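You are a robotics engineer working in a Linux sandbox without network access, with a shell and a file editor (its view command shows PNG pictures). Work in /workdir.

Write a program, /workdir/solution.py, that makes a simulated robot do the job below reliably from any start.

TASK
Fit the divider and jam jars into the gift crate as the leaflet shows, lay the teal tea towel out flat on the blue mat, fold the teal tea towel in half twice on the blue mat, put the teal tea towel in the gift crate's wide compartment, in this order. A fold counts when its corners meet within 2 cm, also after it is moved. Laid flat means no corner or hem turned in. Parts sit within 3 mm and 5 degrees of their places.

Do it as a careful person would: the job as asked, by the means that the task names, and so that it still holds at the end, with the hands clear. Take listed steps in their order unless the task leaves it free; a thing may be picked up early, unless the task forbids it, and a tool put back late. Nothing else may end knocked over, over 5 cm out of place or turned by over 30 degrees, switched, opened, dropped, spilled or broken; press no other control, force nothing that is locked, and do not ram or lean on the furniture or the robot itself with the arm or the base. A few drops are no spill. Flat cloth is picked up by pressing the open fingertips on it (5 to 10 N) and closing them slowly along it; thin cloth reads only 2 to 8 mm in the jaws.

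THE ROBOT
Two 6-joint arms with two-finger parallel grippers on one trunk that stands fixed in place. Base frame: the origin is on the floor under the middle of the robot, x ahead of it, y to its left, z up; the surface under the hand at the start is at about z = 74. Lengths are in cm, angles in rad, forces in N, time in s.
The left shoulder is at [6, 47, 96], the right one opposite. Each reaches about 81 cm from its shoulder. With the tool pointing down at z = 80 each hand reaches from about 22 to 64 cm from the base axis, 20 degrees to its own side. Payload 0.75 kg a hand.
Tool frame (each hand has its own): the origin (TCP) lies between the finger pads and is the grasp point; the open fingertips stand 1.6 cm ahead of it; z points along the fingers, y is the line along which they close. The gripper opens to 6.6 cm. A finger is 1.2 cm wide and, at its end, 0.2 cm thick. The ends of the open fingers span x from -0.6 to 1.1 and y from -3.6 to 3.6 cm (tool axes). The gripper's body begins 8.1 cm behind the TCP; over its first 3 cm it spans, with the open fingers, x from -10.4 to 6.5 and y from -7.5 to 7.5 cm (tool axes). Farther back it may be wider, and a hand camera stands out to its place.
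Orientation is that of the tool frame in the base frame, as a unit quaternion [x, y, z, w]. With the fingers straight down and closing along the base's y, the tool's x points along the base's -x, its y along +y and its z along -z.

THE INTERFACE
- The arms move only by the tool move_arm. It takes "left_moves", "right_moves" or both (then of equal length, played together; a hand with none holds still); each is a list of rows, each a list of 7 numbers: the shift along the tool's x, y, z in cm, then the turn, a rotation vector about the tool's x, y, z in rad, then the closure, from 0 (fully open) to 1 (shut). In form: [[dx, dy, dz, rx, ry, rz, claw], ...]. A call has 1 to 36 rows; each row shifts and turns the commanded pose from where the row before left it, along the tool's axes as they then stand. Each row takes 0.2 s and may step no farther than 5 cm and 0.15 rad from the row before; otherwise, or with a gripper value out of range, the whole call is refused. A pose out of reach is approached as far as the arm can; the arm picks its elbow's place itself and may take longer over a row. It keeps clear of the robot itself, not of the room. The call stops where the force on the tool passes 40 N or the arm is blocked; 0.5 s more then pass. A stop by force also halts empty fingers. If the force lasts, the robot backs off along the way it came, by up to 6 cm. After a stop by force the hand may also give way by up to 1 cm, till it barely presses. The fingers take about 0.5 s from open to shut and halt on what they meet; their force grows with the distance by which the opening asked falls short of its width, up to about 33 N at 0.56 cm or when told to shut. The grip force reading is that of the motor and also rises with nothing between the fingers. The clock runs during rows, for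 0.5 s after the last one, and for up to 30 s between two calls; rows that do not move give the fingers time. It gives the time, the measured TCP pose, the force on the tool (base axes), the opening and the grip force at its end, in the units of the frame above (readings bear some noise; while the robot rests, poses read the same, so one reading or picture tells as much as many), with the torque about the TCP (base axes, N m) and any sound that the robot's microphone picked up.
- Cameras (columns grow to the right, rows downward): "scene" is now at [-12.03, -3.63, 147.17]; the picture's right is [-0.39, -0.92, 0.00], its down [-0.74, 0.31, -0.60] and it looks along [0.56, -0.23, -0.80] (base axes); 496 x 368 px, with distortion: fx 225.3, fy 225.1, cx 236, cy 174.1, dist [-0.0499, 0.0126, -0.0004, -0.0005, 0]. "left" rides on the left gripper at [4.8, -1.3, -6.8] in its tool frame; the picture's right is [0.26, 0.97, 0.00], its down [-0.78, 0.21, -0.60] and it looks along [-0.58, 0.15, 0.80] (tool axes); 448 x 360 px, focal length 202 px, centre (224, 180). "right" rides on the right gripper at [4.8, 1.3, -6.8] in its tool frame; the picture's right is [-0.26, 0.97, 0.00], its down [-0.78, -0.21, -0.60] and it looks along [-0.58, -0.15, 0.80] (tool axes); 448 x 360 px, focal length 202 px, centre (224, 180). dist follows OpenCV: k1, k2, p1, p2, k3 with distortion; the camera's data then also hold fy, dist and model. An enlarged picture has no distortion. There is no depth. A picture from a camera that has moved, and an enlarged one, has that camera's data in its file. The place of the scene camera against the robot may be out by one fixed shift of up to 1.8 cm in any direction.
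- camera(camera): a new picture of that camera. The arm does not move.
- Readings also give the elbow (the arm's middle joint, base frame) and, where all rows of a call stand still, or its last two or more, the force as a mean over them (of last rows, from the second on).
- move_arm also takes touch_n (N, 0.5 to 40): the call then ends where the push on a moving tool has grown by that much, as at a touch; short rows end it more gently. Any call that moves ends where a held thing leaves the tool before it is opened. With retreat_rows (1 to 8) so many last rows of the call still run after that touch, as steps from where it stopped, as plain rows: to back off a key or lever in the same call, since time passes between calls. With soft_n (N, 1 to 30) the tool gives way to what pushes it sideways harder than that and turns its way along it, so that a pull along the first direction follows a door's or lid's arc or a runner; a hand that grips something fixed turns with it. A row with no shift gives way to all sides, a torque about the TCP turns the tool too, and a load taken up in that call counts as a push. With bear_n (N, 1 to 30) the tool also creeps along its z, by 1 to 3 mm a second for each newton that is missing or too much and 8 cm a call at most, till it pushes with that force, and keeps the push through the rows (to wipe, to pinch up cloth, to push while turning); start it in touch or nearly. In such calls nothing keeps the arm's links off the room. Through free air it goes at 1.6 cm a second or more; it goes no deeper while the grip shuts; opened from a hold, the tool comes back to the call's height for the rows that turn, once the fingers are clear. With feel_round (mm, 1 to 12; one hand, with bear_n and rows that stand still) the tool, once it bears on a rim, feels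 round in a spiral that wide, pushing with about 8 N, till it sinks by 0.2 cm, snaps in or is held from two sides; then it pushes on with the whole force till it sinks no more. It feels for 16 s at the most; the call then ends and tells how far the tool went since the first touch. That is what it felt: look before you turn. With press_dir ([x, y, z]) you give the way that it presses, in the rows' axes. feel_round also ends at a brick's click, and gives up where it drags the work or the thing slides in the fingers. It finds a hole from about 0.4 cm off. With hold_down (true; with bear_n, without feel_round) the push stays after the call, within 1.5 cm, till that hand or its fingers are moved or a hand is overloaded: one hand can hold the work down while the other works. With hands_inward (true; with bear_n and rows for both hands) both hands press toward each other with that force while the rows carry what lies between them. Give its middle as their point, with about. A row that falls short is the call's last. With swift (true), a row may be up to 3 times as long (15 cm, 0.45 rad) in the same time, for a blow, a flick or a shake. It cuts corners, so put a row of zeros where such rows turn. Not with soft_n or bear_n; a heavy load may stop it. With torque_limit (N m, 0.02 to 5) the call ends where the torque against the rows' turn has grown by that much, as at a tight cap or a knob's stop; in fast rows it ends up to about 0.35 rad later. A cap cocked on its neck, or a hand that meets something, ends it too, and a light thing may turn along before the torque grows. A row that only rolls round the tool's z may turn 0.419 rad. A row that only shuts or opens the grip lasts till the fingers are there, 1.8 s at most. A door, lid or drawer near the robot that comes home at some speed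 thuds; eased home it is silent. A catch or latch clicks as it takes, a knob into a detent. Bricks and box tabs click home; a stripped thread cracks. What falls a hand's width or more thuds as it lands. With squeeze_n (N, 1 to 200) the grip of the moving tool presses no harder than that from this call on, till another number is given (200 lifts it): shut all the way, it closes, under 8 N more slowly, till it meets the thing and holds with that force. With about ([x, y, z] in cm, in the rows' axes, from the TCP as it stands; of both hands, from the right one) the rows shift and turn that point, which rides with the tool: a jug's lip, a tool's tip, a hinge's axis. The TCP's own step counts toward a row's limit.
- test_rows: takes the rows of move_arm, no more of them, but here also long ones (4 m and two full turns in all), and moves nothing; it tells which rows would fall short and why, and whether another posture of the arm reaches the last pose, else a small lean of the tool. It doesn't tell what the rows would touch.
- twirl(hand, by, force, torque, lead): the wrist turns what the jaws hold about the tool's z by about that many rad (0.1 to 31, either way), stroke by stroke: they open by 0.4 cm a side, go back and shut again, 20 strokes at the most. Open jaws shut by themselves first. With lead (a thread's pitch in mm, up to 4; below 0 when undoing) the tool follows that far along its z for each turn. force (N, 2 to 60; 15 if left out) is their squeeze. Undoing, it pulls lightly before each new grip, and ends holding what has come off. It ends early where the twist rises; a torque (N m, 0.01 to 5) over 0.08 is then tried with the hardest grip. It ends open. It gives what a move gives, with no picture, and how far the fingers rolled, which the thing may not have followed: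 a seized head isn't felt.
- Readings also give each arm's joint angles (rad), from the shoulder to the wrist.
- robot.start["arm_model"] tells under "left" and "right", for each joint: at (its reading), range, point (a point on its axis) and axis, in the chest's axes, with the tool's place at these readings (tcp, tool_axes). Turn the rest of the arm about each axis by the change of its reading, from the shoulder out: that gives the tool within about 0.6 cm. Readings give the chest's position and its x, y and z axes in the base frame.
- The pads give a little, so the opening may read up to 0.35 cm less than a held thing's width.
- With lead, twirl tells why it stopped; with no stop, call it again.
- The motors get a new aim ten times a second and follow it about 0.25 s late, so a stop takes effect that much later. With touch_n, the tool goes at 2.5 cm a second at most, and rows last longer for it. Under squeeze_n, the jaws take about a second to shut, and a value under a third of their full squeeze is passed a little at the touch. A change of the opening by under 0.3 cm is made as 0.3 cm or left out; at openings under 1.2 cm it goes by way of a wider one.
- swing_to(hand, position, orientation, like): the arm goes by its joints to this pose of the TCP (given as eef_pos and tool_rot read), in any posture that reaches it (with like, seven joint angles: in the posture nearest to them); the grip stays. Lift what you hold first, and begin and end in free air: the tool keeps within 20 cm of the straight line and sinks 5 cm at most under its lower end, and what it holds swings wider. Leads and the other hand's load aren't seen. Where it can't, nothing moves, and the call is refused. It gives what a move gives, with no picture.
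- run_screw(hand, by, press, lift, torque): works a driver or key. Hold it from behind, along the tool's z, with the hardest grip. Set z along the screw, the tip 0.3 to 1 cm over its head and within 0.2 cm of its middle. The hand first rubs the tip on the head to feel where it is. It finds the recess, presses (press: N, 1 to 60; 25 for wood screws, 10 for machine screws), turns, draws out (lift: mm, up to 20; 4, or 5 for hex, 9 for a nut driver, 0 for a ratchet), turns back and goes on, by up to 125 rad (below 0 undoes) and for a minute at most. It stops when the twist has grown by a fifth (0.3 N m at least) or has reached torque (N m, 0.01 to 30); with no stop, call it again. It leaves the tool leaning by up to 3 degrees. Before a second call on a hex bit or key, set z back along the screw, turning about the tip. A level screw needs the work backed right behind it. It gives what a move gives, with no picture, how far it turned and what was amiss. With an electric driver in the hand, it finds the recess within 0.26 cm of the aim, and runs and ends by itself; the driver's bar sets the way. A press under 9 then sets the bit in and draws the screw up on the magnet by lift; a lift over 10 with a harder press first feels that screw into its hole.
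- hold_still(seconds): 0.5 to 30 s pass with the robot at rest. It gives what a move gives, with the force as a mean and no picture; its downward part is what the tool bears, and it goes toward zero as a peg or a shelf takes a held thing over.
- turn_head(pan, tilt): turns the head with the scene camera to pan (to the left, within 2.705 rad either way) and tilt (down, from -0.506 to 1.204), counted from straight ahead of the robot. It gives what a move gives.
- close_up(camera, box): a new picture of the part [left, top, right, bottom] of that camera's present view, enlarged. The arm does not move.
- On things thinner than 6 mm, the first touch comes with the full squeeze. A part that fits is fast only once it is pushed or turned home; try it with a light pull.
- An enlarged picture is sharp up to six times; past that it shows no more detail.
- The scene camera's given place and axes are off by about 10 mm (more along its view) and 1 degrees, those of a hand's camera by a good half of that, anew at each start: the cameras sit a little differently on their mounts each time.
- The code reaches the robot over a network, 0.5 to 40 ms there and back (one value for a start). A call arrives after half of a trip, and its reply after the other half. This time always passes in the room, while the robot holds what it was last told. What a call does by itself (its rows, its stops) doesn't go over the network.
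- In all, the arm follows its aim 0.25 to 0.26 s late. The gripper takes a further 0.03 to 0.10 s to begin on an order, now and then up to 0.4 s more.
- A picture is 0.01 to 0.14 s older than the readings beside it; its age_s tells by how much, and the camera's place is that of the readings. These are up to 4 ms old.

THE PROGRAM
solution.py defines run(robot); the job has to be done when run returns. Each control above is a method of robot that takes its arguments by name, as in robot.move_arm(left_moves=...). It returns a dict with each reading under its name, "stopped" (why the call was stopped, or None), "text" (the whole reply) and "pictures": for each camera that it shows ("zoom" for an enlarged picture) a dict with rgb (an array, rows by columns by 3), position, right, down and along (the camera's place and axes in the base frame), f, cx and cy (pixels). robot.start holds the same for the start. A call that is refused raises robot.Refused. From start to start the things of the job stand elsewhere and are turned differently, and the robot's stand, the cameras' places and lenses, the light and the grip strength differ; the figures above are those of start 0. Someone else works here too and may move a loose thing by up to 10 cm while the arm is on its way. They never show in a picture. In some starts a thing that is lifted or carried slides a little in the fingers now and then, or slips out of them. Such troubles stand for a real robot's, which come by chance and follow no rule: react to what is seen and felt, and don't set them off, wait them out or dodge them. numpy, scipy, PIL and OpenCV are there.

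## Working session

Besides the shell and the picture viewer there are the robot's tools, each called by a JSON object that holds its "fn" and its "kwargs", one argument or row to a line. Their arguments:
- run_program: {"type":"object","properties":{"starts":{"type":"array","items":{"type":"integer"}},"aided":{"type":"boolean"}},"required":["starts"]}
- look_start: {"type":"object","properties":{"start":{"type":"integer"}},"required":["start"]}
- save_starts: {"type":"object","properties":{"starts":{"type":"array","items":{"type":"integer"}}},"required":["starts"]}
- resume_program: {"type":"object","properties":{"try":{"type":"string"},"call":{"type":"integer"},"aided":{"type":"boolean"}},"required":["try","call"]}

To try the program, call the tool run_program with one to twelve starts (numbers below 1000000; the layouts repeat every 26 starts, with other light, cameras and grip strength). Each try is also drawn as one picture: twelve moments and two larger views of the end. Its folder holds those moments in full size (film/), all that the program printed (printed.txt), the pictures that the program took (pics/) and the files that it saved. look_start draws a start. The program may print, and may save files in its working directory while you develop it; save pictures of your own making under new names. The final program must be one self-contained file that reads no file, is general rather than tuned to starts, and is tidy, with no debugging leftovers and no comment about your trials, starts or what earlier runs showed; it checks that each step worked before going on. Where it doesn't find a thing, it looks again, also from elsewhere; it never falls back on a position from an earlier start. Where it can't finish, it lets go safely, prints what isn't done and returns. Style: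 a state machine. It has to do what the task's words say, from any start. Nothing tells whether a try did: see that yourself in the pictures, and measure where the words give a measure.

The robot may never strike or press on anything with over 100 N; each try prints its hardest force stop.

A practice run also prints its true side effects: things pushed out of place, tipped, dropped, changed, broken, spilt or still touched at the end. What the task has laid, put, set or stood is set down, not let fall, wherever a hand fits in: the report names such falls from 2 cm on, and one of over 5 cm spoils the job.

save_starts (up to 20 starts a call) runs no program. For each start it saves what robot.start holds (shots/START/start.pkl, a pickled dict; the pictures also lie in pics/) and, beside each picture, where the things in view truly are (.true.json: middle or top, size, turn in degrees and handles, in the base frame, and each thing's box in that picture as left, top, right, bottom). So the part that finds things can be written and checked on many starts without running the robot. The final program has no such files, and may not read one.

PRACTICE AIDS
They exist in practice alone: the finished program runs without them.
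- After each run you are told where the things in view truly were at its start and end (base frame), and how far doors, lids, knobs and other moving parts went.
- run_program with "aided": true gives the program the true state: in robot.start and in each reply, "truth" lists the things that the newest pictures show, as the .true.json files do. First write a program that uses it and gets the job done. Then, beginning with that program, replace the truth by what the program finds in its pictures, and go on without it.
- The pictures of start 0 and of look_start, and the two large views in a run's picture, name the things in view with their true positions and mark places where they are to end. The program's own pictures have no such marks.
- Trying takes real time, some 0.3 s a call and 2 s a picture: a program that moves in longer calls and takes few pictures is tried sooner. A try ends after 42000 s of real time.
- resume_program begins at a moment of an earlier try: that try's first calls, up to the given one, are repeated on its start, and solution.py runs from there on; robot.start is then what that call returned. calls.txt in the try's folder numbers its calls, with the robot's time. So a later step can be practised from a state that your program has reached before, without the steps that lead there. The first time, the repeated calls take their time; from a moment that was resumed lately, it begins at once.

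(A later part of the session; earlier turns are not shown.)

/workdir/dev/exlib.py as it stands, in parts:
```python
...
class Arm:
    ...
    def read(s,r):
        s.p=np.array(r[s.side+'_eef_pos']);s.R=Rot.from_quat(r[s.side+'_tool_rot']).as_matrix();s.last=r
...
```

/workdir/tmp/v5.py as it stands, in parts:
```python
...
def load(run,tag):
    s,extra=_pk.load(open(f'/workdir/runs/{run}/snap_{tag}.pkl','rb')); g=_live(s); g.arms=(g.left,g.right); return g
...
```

{"fn": "run_program", "kwargs": {
  "starts": [110,111,112,113,114,115,116,117,118,119,120,121]
}}

```text
start 110: the program ran to its end; ended at 486 s after 284 calls; force stops 0; side effects: none; picture: runs/270_start110/film.png
truly, at the start (base frame, cm): crate divider middle [43.1, -50.1, 77.0], turned 58.0 degrees; strawberry jam jar middle [45.6, -37.7, 78.0], turned 58.0 degrees; quince jam jar middle [38.5, -40.9, 78.0], turned 58.0 degrees; gooseberry jam jar middle [53.2, -42.6, 78.0], turned 58.0 degrees; rhubarb jam jar middle [53.3, -50.4, 78.0], turned 58.0 degrees; blackberry jam jar middle [45.9, -45.6, 78.0], turned 58.0 degrees; teal tea towel middle [46.9, 21.2, 75.5], its own corners [[56.6, 5.7, 74.1], [67.7, 18.8, 74.1], [27.4, 21.1, 74.1], [35.4, 11.0, 74.1]], 37% lying open; blue mat top [45.0, -7.0, 74.0], turned -90.0 degrees; gift crate's wide compartment top [46.3, -45.0, 74.6], turned 58.0 degrees; gift crate middle [44.4, -48.0, 76.1], turned 58.0 degrees
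truly, at the end (base frame, cm): crate divider middle [40.4, -54.7, 77.0], turned 57.0 degrees; strawberry jam jar middle [47.4, -63.4, 78.0], turned 58.0 degrees; quince jam jar middle [43.0, -60.4, 78.0], turned 57.0 degrees; gooseberry jam jar middle [38.4, -57.6, 78.0], turned 58.0 degrees; rhubarb jam jar middle [33.9, -54.8, 78.0], turned 58.0 degrees; blackberry jam jar middle [29.4, -52.0, 78.0], turned 59.0 degrees; teal tea towel middle [46.6, -45.4, 74.9], its own corners [[51.7, -57.5, 75.2], [52.1, -57.7, 75.0], [51.4, -57.4, 74.9], [51.3, -57.8, 74.7]], 26% lying open; blue mat top [45.0, -7.0, 74.0], turned -90.0 degrees; gift crate's wide compartment top [46.3, -45.2, 74.6], turned 58.0 degrees; gift crate middle [44.4, -48.2, 76.1], turned 58.0 degrees
Done.

start 111: the program ran to its end; ended at 552 s after 328 calls; force stops 0; side effects: none; picture: runs/270_start111/film.png
truly, at the start (base frame, cm): crate divider middle [53.8, -39.8, 77.0], turned -86.0 degrees; strawberry jam jar middle [59.1, -51.3, 78.0], turned -86.0 degrees; quince jam jar middle [63.0, -44.5, 78.0], turned -86.0 degrees; gooseberry jam jar middle [50.2, -51.9, 78.0], turned -86.0 degrees; rhubarb jam jar middle [45.4, -45.7, 78.0], turned -86.0 degrees; blackberry jam jar middle [54.2, -45.1, 78.0], turned -86.0 degrees; teal tea towel middle [40.3, 27.7, 75.4], its own corners [[51.6, 13.1, 74.1], [61.3, 27.3, 74.1], [20.9, 25.6, 74.1], [29.0, 16.1, 74.1]], 37% lying open; blue mat top [45.0, 3.0, 74.0], turned -90.0 degrees; gift crate's wide compartment top [54.2, -45.9, 74.6], turned -86.0 degrees; gift crate middle [54.0, -42.3, 76.1], turned -86.0 degrees
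truly, at the end (base frame, cm): crate divider middle [53.4, -34.7, 77.0], turned -86.0 degrees; strawberry jam jar middle [42.7, -31.8, 78.0], turned -86.0 degrees; quince jam jar middle [48.0, -31.4, 78.0], turned -86.0 degrees; gooseberry jam jar middle [53.3, -31.0, 78.0], turned -86.0 degrees; rhubarb jam jar middle [58.4, -30.7, 78.0], turned -86.0 degrees; blackberry jam jar middle [63.9, -30.2, 78.0], turned -86.0 degrees; teal tea towel middle [54.7, -45.8, 75.0], its own corners [[43.1, -39.6, 75.1], [43.1, -39.4, 74.9], [42.7, -40.1, 74.8], [43.0, -39.4, 74.7]], 26% lying open; blue mat top [45.0, 3.0, 74.0], turned -90.0 degrees; gift crate's wide compartment top [54.3, -45.8, 74.6], turned -86.0 degrees; gift crate middle [54.1, -42.2, 76.1], turned -86.0 degrees
Done.

start 112: the program ran to its end; ended at 530 s after 316 calls; force stops 0; side effects: none; picture: runs/270_start112/film.png
truly, at the start (base frame, cm): crate divider middle [49.7, -43.9, 77.0], turned -175.0 degrees; strawberry jam jar middle [38.3, -49.3, 78.0], turned -175.0 degrees; quince jam jar middle [45.1, -53.1, 78.0], turned -175.0 degrees; gooseberry jam jar middle [37.6, -40.4, 78.0], turned -175.0 degrees; rhubarb jam jar middle [43.7, -35.6, 78.0], turned -175.0 degrees; blackberry jam jar middle [44.4, -44.3, 78.0], turned -175.0 degrees; teal tea towel middle [45.0, 18.0, 75.5], its own corners [[56.9, 4.2, 74.1], [66.0, 18.7, 74.1], [25.8, 15.1, 74.1], [35.2, 6.3, 74.1]], 37% lying open; blue mat top [45.0, -7.0, 74.0], turned -90.0 degrees; gift crate's wide compartment top [43.6, -44.4, 74.6], turned -175.0 degrees; gift crate middle [47.2, -44.1, 76.1], turned -175.0 degrees
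truly, at the end (base frame, cm): crate divider middle [55.2, -43.5, 77.0], turned -175.0 degrees; strawberry jam jar middle [57.8, -32.9, 78.0], turned -176.0 degrees; quince jam jar middle [58.4, -38.2, 78.0], turned -176.0 degrees; gooseberry jam jar middle [58.7, -43.2, 78.0], turned -176.0 degrees; rhubarb jam jar middle [59.1, -48.7, 78.0], turned -176.0 degrees; blackberry jam jar middle [59.5, -54.0, 78.0], turned -176.0 degrees; teal tea towel middle [43.8, -44.6, 75.1], its own corners [[39.0, -56.8, 75.2], [38.9, -56.6, 75.0], [39.4, -57.1, 74.9], [37.7, -56.7, 74.7]], 26% lying open; blue mat top [45.0, -7.0, 74.0], turned -90.0 degrees; gift crate's wide compartment top [44.0, -44.5, 74.6], turned -175.0 degrees; gift crate middle [47.6, -44.2, 76.1], turned -175.0 degrees
Done.

start 113: the program ran to its end; ended at 550 s after 317 calls; force stops 0; side effects: none; picture: runs/270_start113/film.png
truly, at the start (base frame, cm): crate divider middle [49.2, -46.9, 77.0], turned 24.0 degrees; strawberry jam jar middle [58.2, -38.0, 78.0], turned 24.0 degrees; quince jam jar middle [50.5, -36.7, 78.0], turned 24.0 degrees; gooseberry jam jar middle [61.8, -46.2, 78.0], turned 24.0 degrees; rhubarb jam jar middle [57.6, -52.8, 78.0], turned 24.0 degrees; blackberry jam jar middle [54.1, -44.8, 78.0], turned 24.0 degrees; teal tea towel middle [41.4, 19.9, 75.4], its own corners [[53.7, 6.3, 74.1], [62.3, 21.1, 74.1], [22.2, 16.3, 74.1], [31.5, 7.5, 74.1]], 37% lying open; blue mat top [45.0, -7.0, 74.0], turned -90.0 degrees; gift crate's wide compartment top [54.8, -44.5, 74.6], turned 24.0 degrees; gift crate middle [51.5, -45.9, 76.1], turned 24.0 degrees
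truly, at the end (base frame, cm): crate divider middle [44.3, -49.1, 77.0], turned 24.0 degrees; strawberry jam jar middle [45.3, -60.1, 78.0], turned 23.0 degrees; quince jam jar middle [42.9, -55.3, 78.0], turned 27.0 degrees; gooseberry jam jar middle [40.9, -50.5, 78.0], turned 24.0 degrees; rhubarb jam jar middle [39.0, -45.7, 78.0], turned 24.0 degrees; blackberry jam jar middle [36.8, -40.8, 78.0], turned 23.0 degrees; teal tea towel middle [54.4, -45.5, 75.0], its own corners [[52.5, -58.5, 75.1], [52.3, -58.7, 74.9], [51.8, -58.4, 74.8], [50.9, -58.3, 74.7]], 26% lying open; blue mat top [45.0, -7.0, 74.0], turned -90.0 degrees; gift crate's wide compartment top [54.4, -44.5, 74.6], turned 24.0 degrees; gift crate middle [51.1, -46.0, 76.1], turned 24.0 degrees
place_jars: a part slipped out of the fingers
Done.

start 114: the program ran to its end; ended at 557 s after 315 calls; force stops 0; side effects: none; picture: runs/270_start114/film.png
truly, at the start (base frame, cm): crate divider middle [47.2, -48.4, 77.0], turned 140.0 degrees; strawberry jam jar middle [35.3, -44.3, 78.0], turned 140.0 degrees; quince jam jar middle [37.5, -51.7, 78.0], turned 140.0 degrees; gooseberry jam jar middle [41.1, -37.4, 78.0], turned 140.0 degrees; rhubarb jam jar middle [48.8, -38.3, 78.0], turned 140.0 degrees; blackberry jam jar middle [43.2, -45.0, 78.0], turned 140.0 degrees; teal tea towel middle [44.0, 22.9, 75.5], its own corners [[47.5, 5.0, 74.1], [62.6, 13.2, 74.1], [25.8, 29.9, 74.1], [29.7, 17.5, 74.1]], 37% lying open; blue mat top [45.0, -7.0, 74.0], turned -90.0 degrees; gift crate's wide compartment top [42.6, -44.5, 74.6], turned 140.0 degrees; gift crate middle [45.3, -46.8, 76.1], turned 140.0 degrees
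truly, at the end (base frame, cm): crate divider middle [51.6, -51.9, 77.0], turned 140.0 degrees; strawberry jam jar middle [61.1, -46.0, 78.0], turned 144.0 degrees; quince jam jar middle [57.7, -50.0, 78.0], turned 140.0 degrees; gooseberry jam jar middle [54.2, -54.1, 78.0], turned 140.0 degrees; rhubarb jam jar middle [50.8, -58.3, 78.0], turned 142.0 degrees; blackberry jam jar middle [47.4, -62.4, 78.0], turned 140.0 degrees; teal tea towel middle [42.2, -44.5, 75.4], its own corners [[30.5, -49.0, 75.2], [30.3, -49.4, 75.0], [30.1, -49.1, 74.8], [30.0, -48.9, 74.7]], 24% lying open; blue mat top [45.0, -7.0, 74.0], turned -90.0 degrees; gift crate's wide compartment top [42.9, -44.7, 74.6], turned 140.0 degrees; gift crate middle [45.6, -47.0, 76.1], turned 140.0 degrees
place_jars: a part slipped out of the fingers
Done.

start 115: the program ran to its end; ended at 489 s after 279 calls; force stops 0; side effects: none; picture: runs/270_start115/film.png
truly, at the start (base frame, cm): crate divider middle [51.4, -51.7, 77.0], turned 135.0 degrees; strawberry jam jar middle [39.8, -46.5, 78.0], turned 135.0 degrees; quince jam jar middle [41.4, -54.1, 78.0], turned 135.0 degrees; gooseberry jam jar middle [46.2, -40.1, 78.0], turned 135.0 degrees; rhubarb jam jar middle [53.8, -41.7, 78.0], turned 135.0 degrees; blackberry jam jar middle [47.6, -47.9, 78.0], turned 135.0 degrees; teal tea towel middle [46.0, 20.6, 75.5], its own corners [[58.5, 7.4, 74.1], [66.9, 22.3, 74.1], [26.9, 16.9, 74.1], [36.7, 8.5, 74.1]], 37% lying open; blue mat top [45.0, -7.0, 74.0], turned -90.0 degrees; gift crate's wide compartment top [47.1, -47.4, 74.6], turned 135.0 degrees; gift crate middle [49.6, -49.9, 76.1], turned 135.0 degrees
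truly, at the end (base frame, cm): crate divider middle [55.4, -55.5, 77.0], turned 135.0 degrees; strawberry jam jar middle [65.4, -50.5, 78.0], turned 134.0 degrees; quince jam jar middle [61.7, -54.2, 78.0], turned 140.0 degrees; gooseberry jam jar middle [57.9, -58.0, 78.0], turned 135.0 degrees; rhubarb jam jar middle [54.2, -61.8, 78.0], turned 135.0 degrees; blackberry jam jar middle [50.3, -65.4, 78.0], turned 139.0 degrees; teal tea towel middle [46.8, -48.1, 75.1], its own corners [[34.0, -50.2, 75.4], [33.4, -50.4, 74.9], [33.9, -49.6, 74.9], [33.7, -49.4, 74.7]], 26% lying open; blue mat top [45.0, -7.0, 74.0], turned -90.0 degrees; gift crate's wide compartment top [47.4, -47.6, 74.6], turned 135.0 degrees; gift crate middle [49.9, -50.1, 76.1], turned 135.0 degrees
Done.

start 116: the program ran to its end; ended at 629 s after 385 calls; force stops 0; side effects: none; picture: runs/270_start116/film.png
truly, at the start (base frame, cm): crate divider middle [45.8, -45.3, 77.0], turned -103.0 degrees; strawberry jam jar middle [47.7, -57.8, 78.0], turned -103.0 degrees; quince jam jar middle [53.3, -52.4, 78.0], turned -103.0 degrees; gooseberry jam jar middle [38.9, -55.8, 78.0], turned -103.0 degrees; rhubarb jam jar middle [36.1, -48.5, 78.0], turned -103.0 degrees; blackberry jam jar middle [44.7, -50.4, 78.0], turned -103.0 degrees; teal tea towel middle [48.3, 22.9, 75.5], its own corners [[52.8, 5.2, 74.1], [67.4, 14.2, 74.1], [29.7, 28.8, 74.1], [34.4, 16.7, 74.1]], 37% lying open; blue mat top [45.0, -7.0, 74.0], turned -90.0 degrees; gift crate's wide compartment top [44.5, -51.2, 74.6], turned -103.0 degrees; gift crate middle [45.3, -47.7, 76.1], turned -103.0 degrees
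truly, at the end (base frame, cm): crate divider middle [46.9, -40.0, 77.0], turned -102.0 degrees; strawberry jam jar middle [37.5, -34.2, 78.0], turned -103.0 degrees; quince jam jar middle [42.6, -35.3, 78.0], turned -102.0 degrees; gooseberry jam jar middle [47.8, -36.6, 78.0], turned -102.0 degrees; rhubarb jam jar middle [52.8, -37.5, 78.0], turned -102.0 degrees; blackberry jam jar middle [58.2, -38.8, 78.0], turned -102.0 degrees; teal tea towel middle [44.7, -50.9, 75.0], its own corners [[53.8, -60.4, 75.2], [53.7, -60.6, 75.0], [53.8, -60.4, 74.8], [53.2, -61.1, 74.7]], 26% lying open; blue mat top [45.0, -7.0, 74.0], turned -90.0 degrees; gift crate's wide compartment top [44.6, -50.9, 74.6], turned -102.0 degrees; gift crate middle [45.4, -47.4, 76.1], turned -102.0 degrees
place_jars: the red jar does not go into its pocket
Done.

start 117: the program ran to its end; ended at 514 s after 305 calls; force stops 0; side effects: none; picture: runs/270_start117/film.png
truly, at the start (base frame, cm): crate divider middle [54.7, -46.2, 77.0], turned -107.0 degrees; strawberry jam jar middle [55.6, -58.8, 78.0], turned -107.0 degrees; quince jam jar middle [61.6, -53.9, 78.0], turned -107.0 degrees; gooseberry jam jar middle [47.0, -56.2, 78.0], turned -107.0 degrees; rhubarb jam jar middle [44.8, -48.7, 78.0], turned -107.0 degrees; blackberry jam jar middle [53.2, -51.3, 78.0], turned -107.0 degrees; teal tea towel middle [46.6, 18.7, 75.5], its own corners [[54.0, 2.1, 74.1], [66.9, 13.4, 74.1], [27.3, 21.6, 74.1], [33.4, 10.0, 74.1]], 37% lying open; blue mat top [45.0, -7.0, 74.0], turned -90.0 degrees; gift crate's wide compartment top [53.0, -52.0, 74.6], turned -107.0 degrees; gift crate middle [54.0, -48.6, 76.1], turned -107.0 degrees
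truly, at the end (base frame, cm): crate divider middle [56.5, -41.1, 77.0], turned -107.0 degrees; strawberry jam jar middle [47.3, -34.6, 78.0], turned -107.0 degrees; quince jam jar middle [52.4, -36.2, 78.0], turned -107.0 degrees; gooseberry jam jar middle [57.4, -37.7, 78.0], turned -107.0 degrees; rhubarb jam jar middle [62.6, -39.4, 78.0], turned -107.0 degrees; blackberry jam jar middle [67.6, -40.8, 78.0], turned -107.0 degrees; teal tea towel middle [55.2, -53.7, 75.4], its own corners [[62.7, -62.9, 75.4], [63.6, -63.1, 75.2], [63.7, -63.1, 75.0], [63.3, -63.3, 74.7]], 24% lying open; blue mat top [45.0, -7.0, 74.0], turned -90.0 degrees; gift crate's wide compartment top [53.1, -51.8, 74.6], turned -107.0 degrees; gift crate middle [54.2, -48.4, 76.1], turned -107.0 degrees
Done.

start 118: the program ran to its end; ended at 668 s after 424 calls; force stops 0; side effects: none; picture: runs/270_start118/film.png
truly, at the start (base frame, cm): crate divider middle [44.6, -43.8, 77.0], turned -80.0 degrees; strawberry jam jar middle [51.0, -54.7, 78.0], turned -80.0 degrees; quince jam jar middle [54.1, -47.6, 78.0], turned -80.0 degrees; gooseberry jam jar middle [42.1, -56.2, 78.0], turned -80.0 degrees; rhubarb jam jar middle [36.8, -50.5, 78.0], turned -80.0 degrees; blackberry jam jar middle [45.5, -49.1, 78.0], turned -80.0 degrees; teal tea towel middle [41.7, 20.7, 75.5], its own corners [[52.9, 6.2, 74.1], [62.7, 20.2, 74.1], [22.3, 18.9, 74.1], [30.9, 9.3, 74.1]], 37% lying open; blue mat top [45.0, -7.0, 74.0], turned -90.0 degrees; gift crate's wide compartment top [45.6, -49.8, 74.6], turned -80.0 degrees; gift crate middle [45.0, -46.3, 76.1], turned -80.0 degrees
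truly, at the end (base frame, cm): crate divider middle [43.9, -38.8, 77.0], turned -80.0 degrees; strawberry jam jar middle [32.8, -37.1, 78.0], turned -81.0 degrees; quince jam jar middle [38.1, -36.0, 78.0], turned -80.0 degrees; gooseberry jam jar middle [43.3, -35.2, 78.0], turned -81.0 degrees; rhubarb jam jar middle [48.6, -34.3, 78.0], turned -80.0 degrees; blackberry jam jar middle [53.7, -33.4, 78.0], turned -80.0 degrees; teal tea towel middle [46.0, -49.4, 74.9], its own corners [[34.1, -44.4, 75.2], [34.1, -44.2, 75.0], [33.5, -44.4, 74.9], [33.4, -44.0, 74.7]], 26% lying open; blue mat top [45.0, -7.0, 74.0], turned -90.0 degrees; gift crate's wide compartment top [45.6, -49.8, 74.6], turned -81.0 degrees; gift crate middle [45.1, -46.3, 76.1], turned -81.0 degrees
place_jars: the purple jar does not go into its pocket
Done.

start 119: the program ran to its end; ended at 600 s after 359 calls; force stops 0; side effects: none; picture: runs/270_start119/film.png
truly, at the start (base frame, cm): crate divider middle [51.0, -53.6, 77.0], turned 111.0 degrees; strawberry jam jar middle [42.5, -44.3, 78.0], turned 111.0 degrees; quince jam jar middle [40.9, -51.9, 78.0], turned 111.0 degrees; gooseberry jam jar middle [50.9, -41.0, 78.0], turned 111.0 degrees; rhubarb jam jar middle [57.3, -45.5, 78.0], turned 111.0 degrees; blackberry jam jar middle [49.1, -48.7, 78.0], turned 111.0 degrees; teal tea towel middle [47.2, 18.5, 75.5], its own corners [[54.6, 1.9, 74.1], [67.5, 13.2, 74.1], [27.9, 21.2, 74.1], [34.3, 10.1, 74.1]], 37% lying open; blue mat top [45.0, -7.0, 74.0], turned -90.0 degrees; gift crate's wide compartment top [48.8, -48.0, 74.6], turned 111.0 degrees; gift crate middle [50.1, -51.3, 76.1], turned 111.0 degrees
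truly, at the end (base frame, cm): crate divider middle [53.3, -58.7, 77.0], turned 112.0 degrees; strawberry jam jar middle [64.5, -58.1, 78.0], turned 114.0 degrees; quince jam jar middle [59.5, -60.1, 78.0], turned 112.0 degrees; gooseberry jam jar middle [54.7, -62.0, 78.0], turned 117.0 degrees; rhubarb jam jar middle [49.7, -64.0, 78.0], turned 112.0 degrees; blackberry jam jar middle [44.8, -65.9, 78.0], turned 112.0 degrees; teal tea towel middle [49.8, -48.1, 75.0], its own corners [[37.0, -46.4, 75.2], [36.8, -46.3, 75.0], [36.6, -46.4, 74.9], [36.5, -46.1, 74.7]], 26% lying open; blue mat top [45.0, -7.0, 74.0], turned -90.0 degrees; gift crate's wide compartment top [49.1, -48.3, 74.6], turned 112.0 degrees; gift crate middle [50.4, -51.6, 76.1], turned 112.0 degrees
place_jars: a part slipped out of the fingers
Done.

start 120: the program ran to its end; ended at 514 s after 298 calls; force stops 0; side effects: none; picture: runs/270_start120/film.png
truly, at the start (base frame, cm): crate divider middle [47.0, -41.7, 77.0], turned -99.0 degrees; strawberry jam jar middle [49.7, -54.1, 78.0], turned -99.0 degrees; quince jam jar middle [54.9, -48.3, 78.0], turned -99.0 degrees; gooseberry jam jar middle [40.8, -52.7, 78.0], turned -99.0 degrees; rhubarb jam jar middle [37.5, -45.7, 78.0], turned -99.0 degrees; blackberry jam jar middle [46.2, -47.0, 78.0], turned -99.0 degrees; teal tea towel middle [42.2, 23.7, 75.5], its own corners [[54.1, 9.9, 74.1], [63.2, 24.4, 74.1], [23.0, 20.7, 74.1], [32.5, 12.0, 74.1]], 37% lying open; blue mat top [40.0, -2.0, 74.0], turned -90.0 degrees; gift crate's wide compartment top [46.1, -47.7, 74.6], turned -99.0 degrees; gift crate middle [46.6, -44.2, 76.1], turned -99.0 degrees
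truly, at the end (base frame, cm): crate divider middle [47.4, -36.5, 77.0], turned -98.0 degrees; strawberry jam jar middle [37.6, -31.4, 78.0], turned -98.0 degrees; quince jam jar middle [42.8, -32.3, 78.0], turned -98.0 degrees; gooseberry jam jar middle [48.1, -33.0, 78.0], turned -98.0 degrees; rhubarb jam jar middle [53.3, -33.6, 78.0], turned -98.0 degrees; blackberry jam jar middle [58.6, -34.4, 78.0], turned -97.0 degrees; teal tea towel middle [46.9, -48.4, 75.0], its own corners [[57.1, -56.6, 75.1], [57.4, -56.6, 75.0], [56.9, -57.1, 74.8], [56.7, -57.4, 74.7]], 26% lying open; blue mat top [40.0, -2.0, 74.0], turned -90.0 degrees; gift crate's wide compartment top [46.0, -47.5, 74.6], turned -98.0 degrees; gift crate middle [46.5, -44.0, 76.1], turned -98.0 degrees
Done.

start 121: the program ran to its end; ended at 490 s after 296 calls; force stops 0; side effects: none; picture: runs/270_start121/film.png
truly, at the start (base frame, cm): crate divider middle [43.0, -48.0, 77.0], turned -90.0 degrees; strawberry jam jar middle [47.5, -59.8, 78.0], turned -90.0 degrees; quince jam jar middle [51.8, -53.3, 78.0], turned -90.0 degrees; gooseberry jam jar middle [38.5, -59.8, 78.0], turned -90.0 degrees; rhubarb jam jar middle [34.2, -53.3, 78.0], turned -90.0 degrees; blackberry jam jar middle [43.0, -53.3, 78.0], turned -90.0 degrees; teal tea towel middle [42.7, 16.1, 75.4], its own corners [[50.3, -0.6, 74.1], [63.0, 10.9, 74.1], [23.4, 18.5, 74.1], [29.5, 7.2, 74.1]], 37% lying open; blue mat top [45.0, -7.0, 74.0], turned -90.0 degrees; gift crate's wide compartment top [43.0, -54.1, 74.6], turned -90.0 degrees; gift crate middle [43.0, -50.5, 76.1], turned -90.0 degrees
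truly, at the end (base frame, cm): crate divider middle [42.7, -42.7, 77.0], turned -90.0 degrees; strawberry jam jar middle [32.2, -39.0, 78.0], turned -90.0 degrees; quince jam jar middle [37.6, -38.9, 78.0], turned -90.0 degrees; gooseberry jam jar middle [42.9, -39.1, 78.0], turned -90.0 degrees; rhubarb jam jar middle [48.0, -38.9, 78.0], turned -90.0 degrees; blackberry jam jar middle [53.4, -38.9, 78.0], turned -89.0 degrees; teal tea towel middle [43.3, -53.4, 75.0], its own corners [[32.9, -46.0, 75.4], [33.1, -45.7, 75.3], [31.6, -46.5, 75.0], [31.8, -46.0, 74.7]], 26% lying open; blue mat top [45.0, -7.0, 74.0], turned -90.0 degrees; gift crate's wide compartment top [42.9, -53.7, 74.6], turned -90.0 degrees; gift crate middle [42.9, -50.2, 76.1], turned -90.0 degrees
Done.
```

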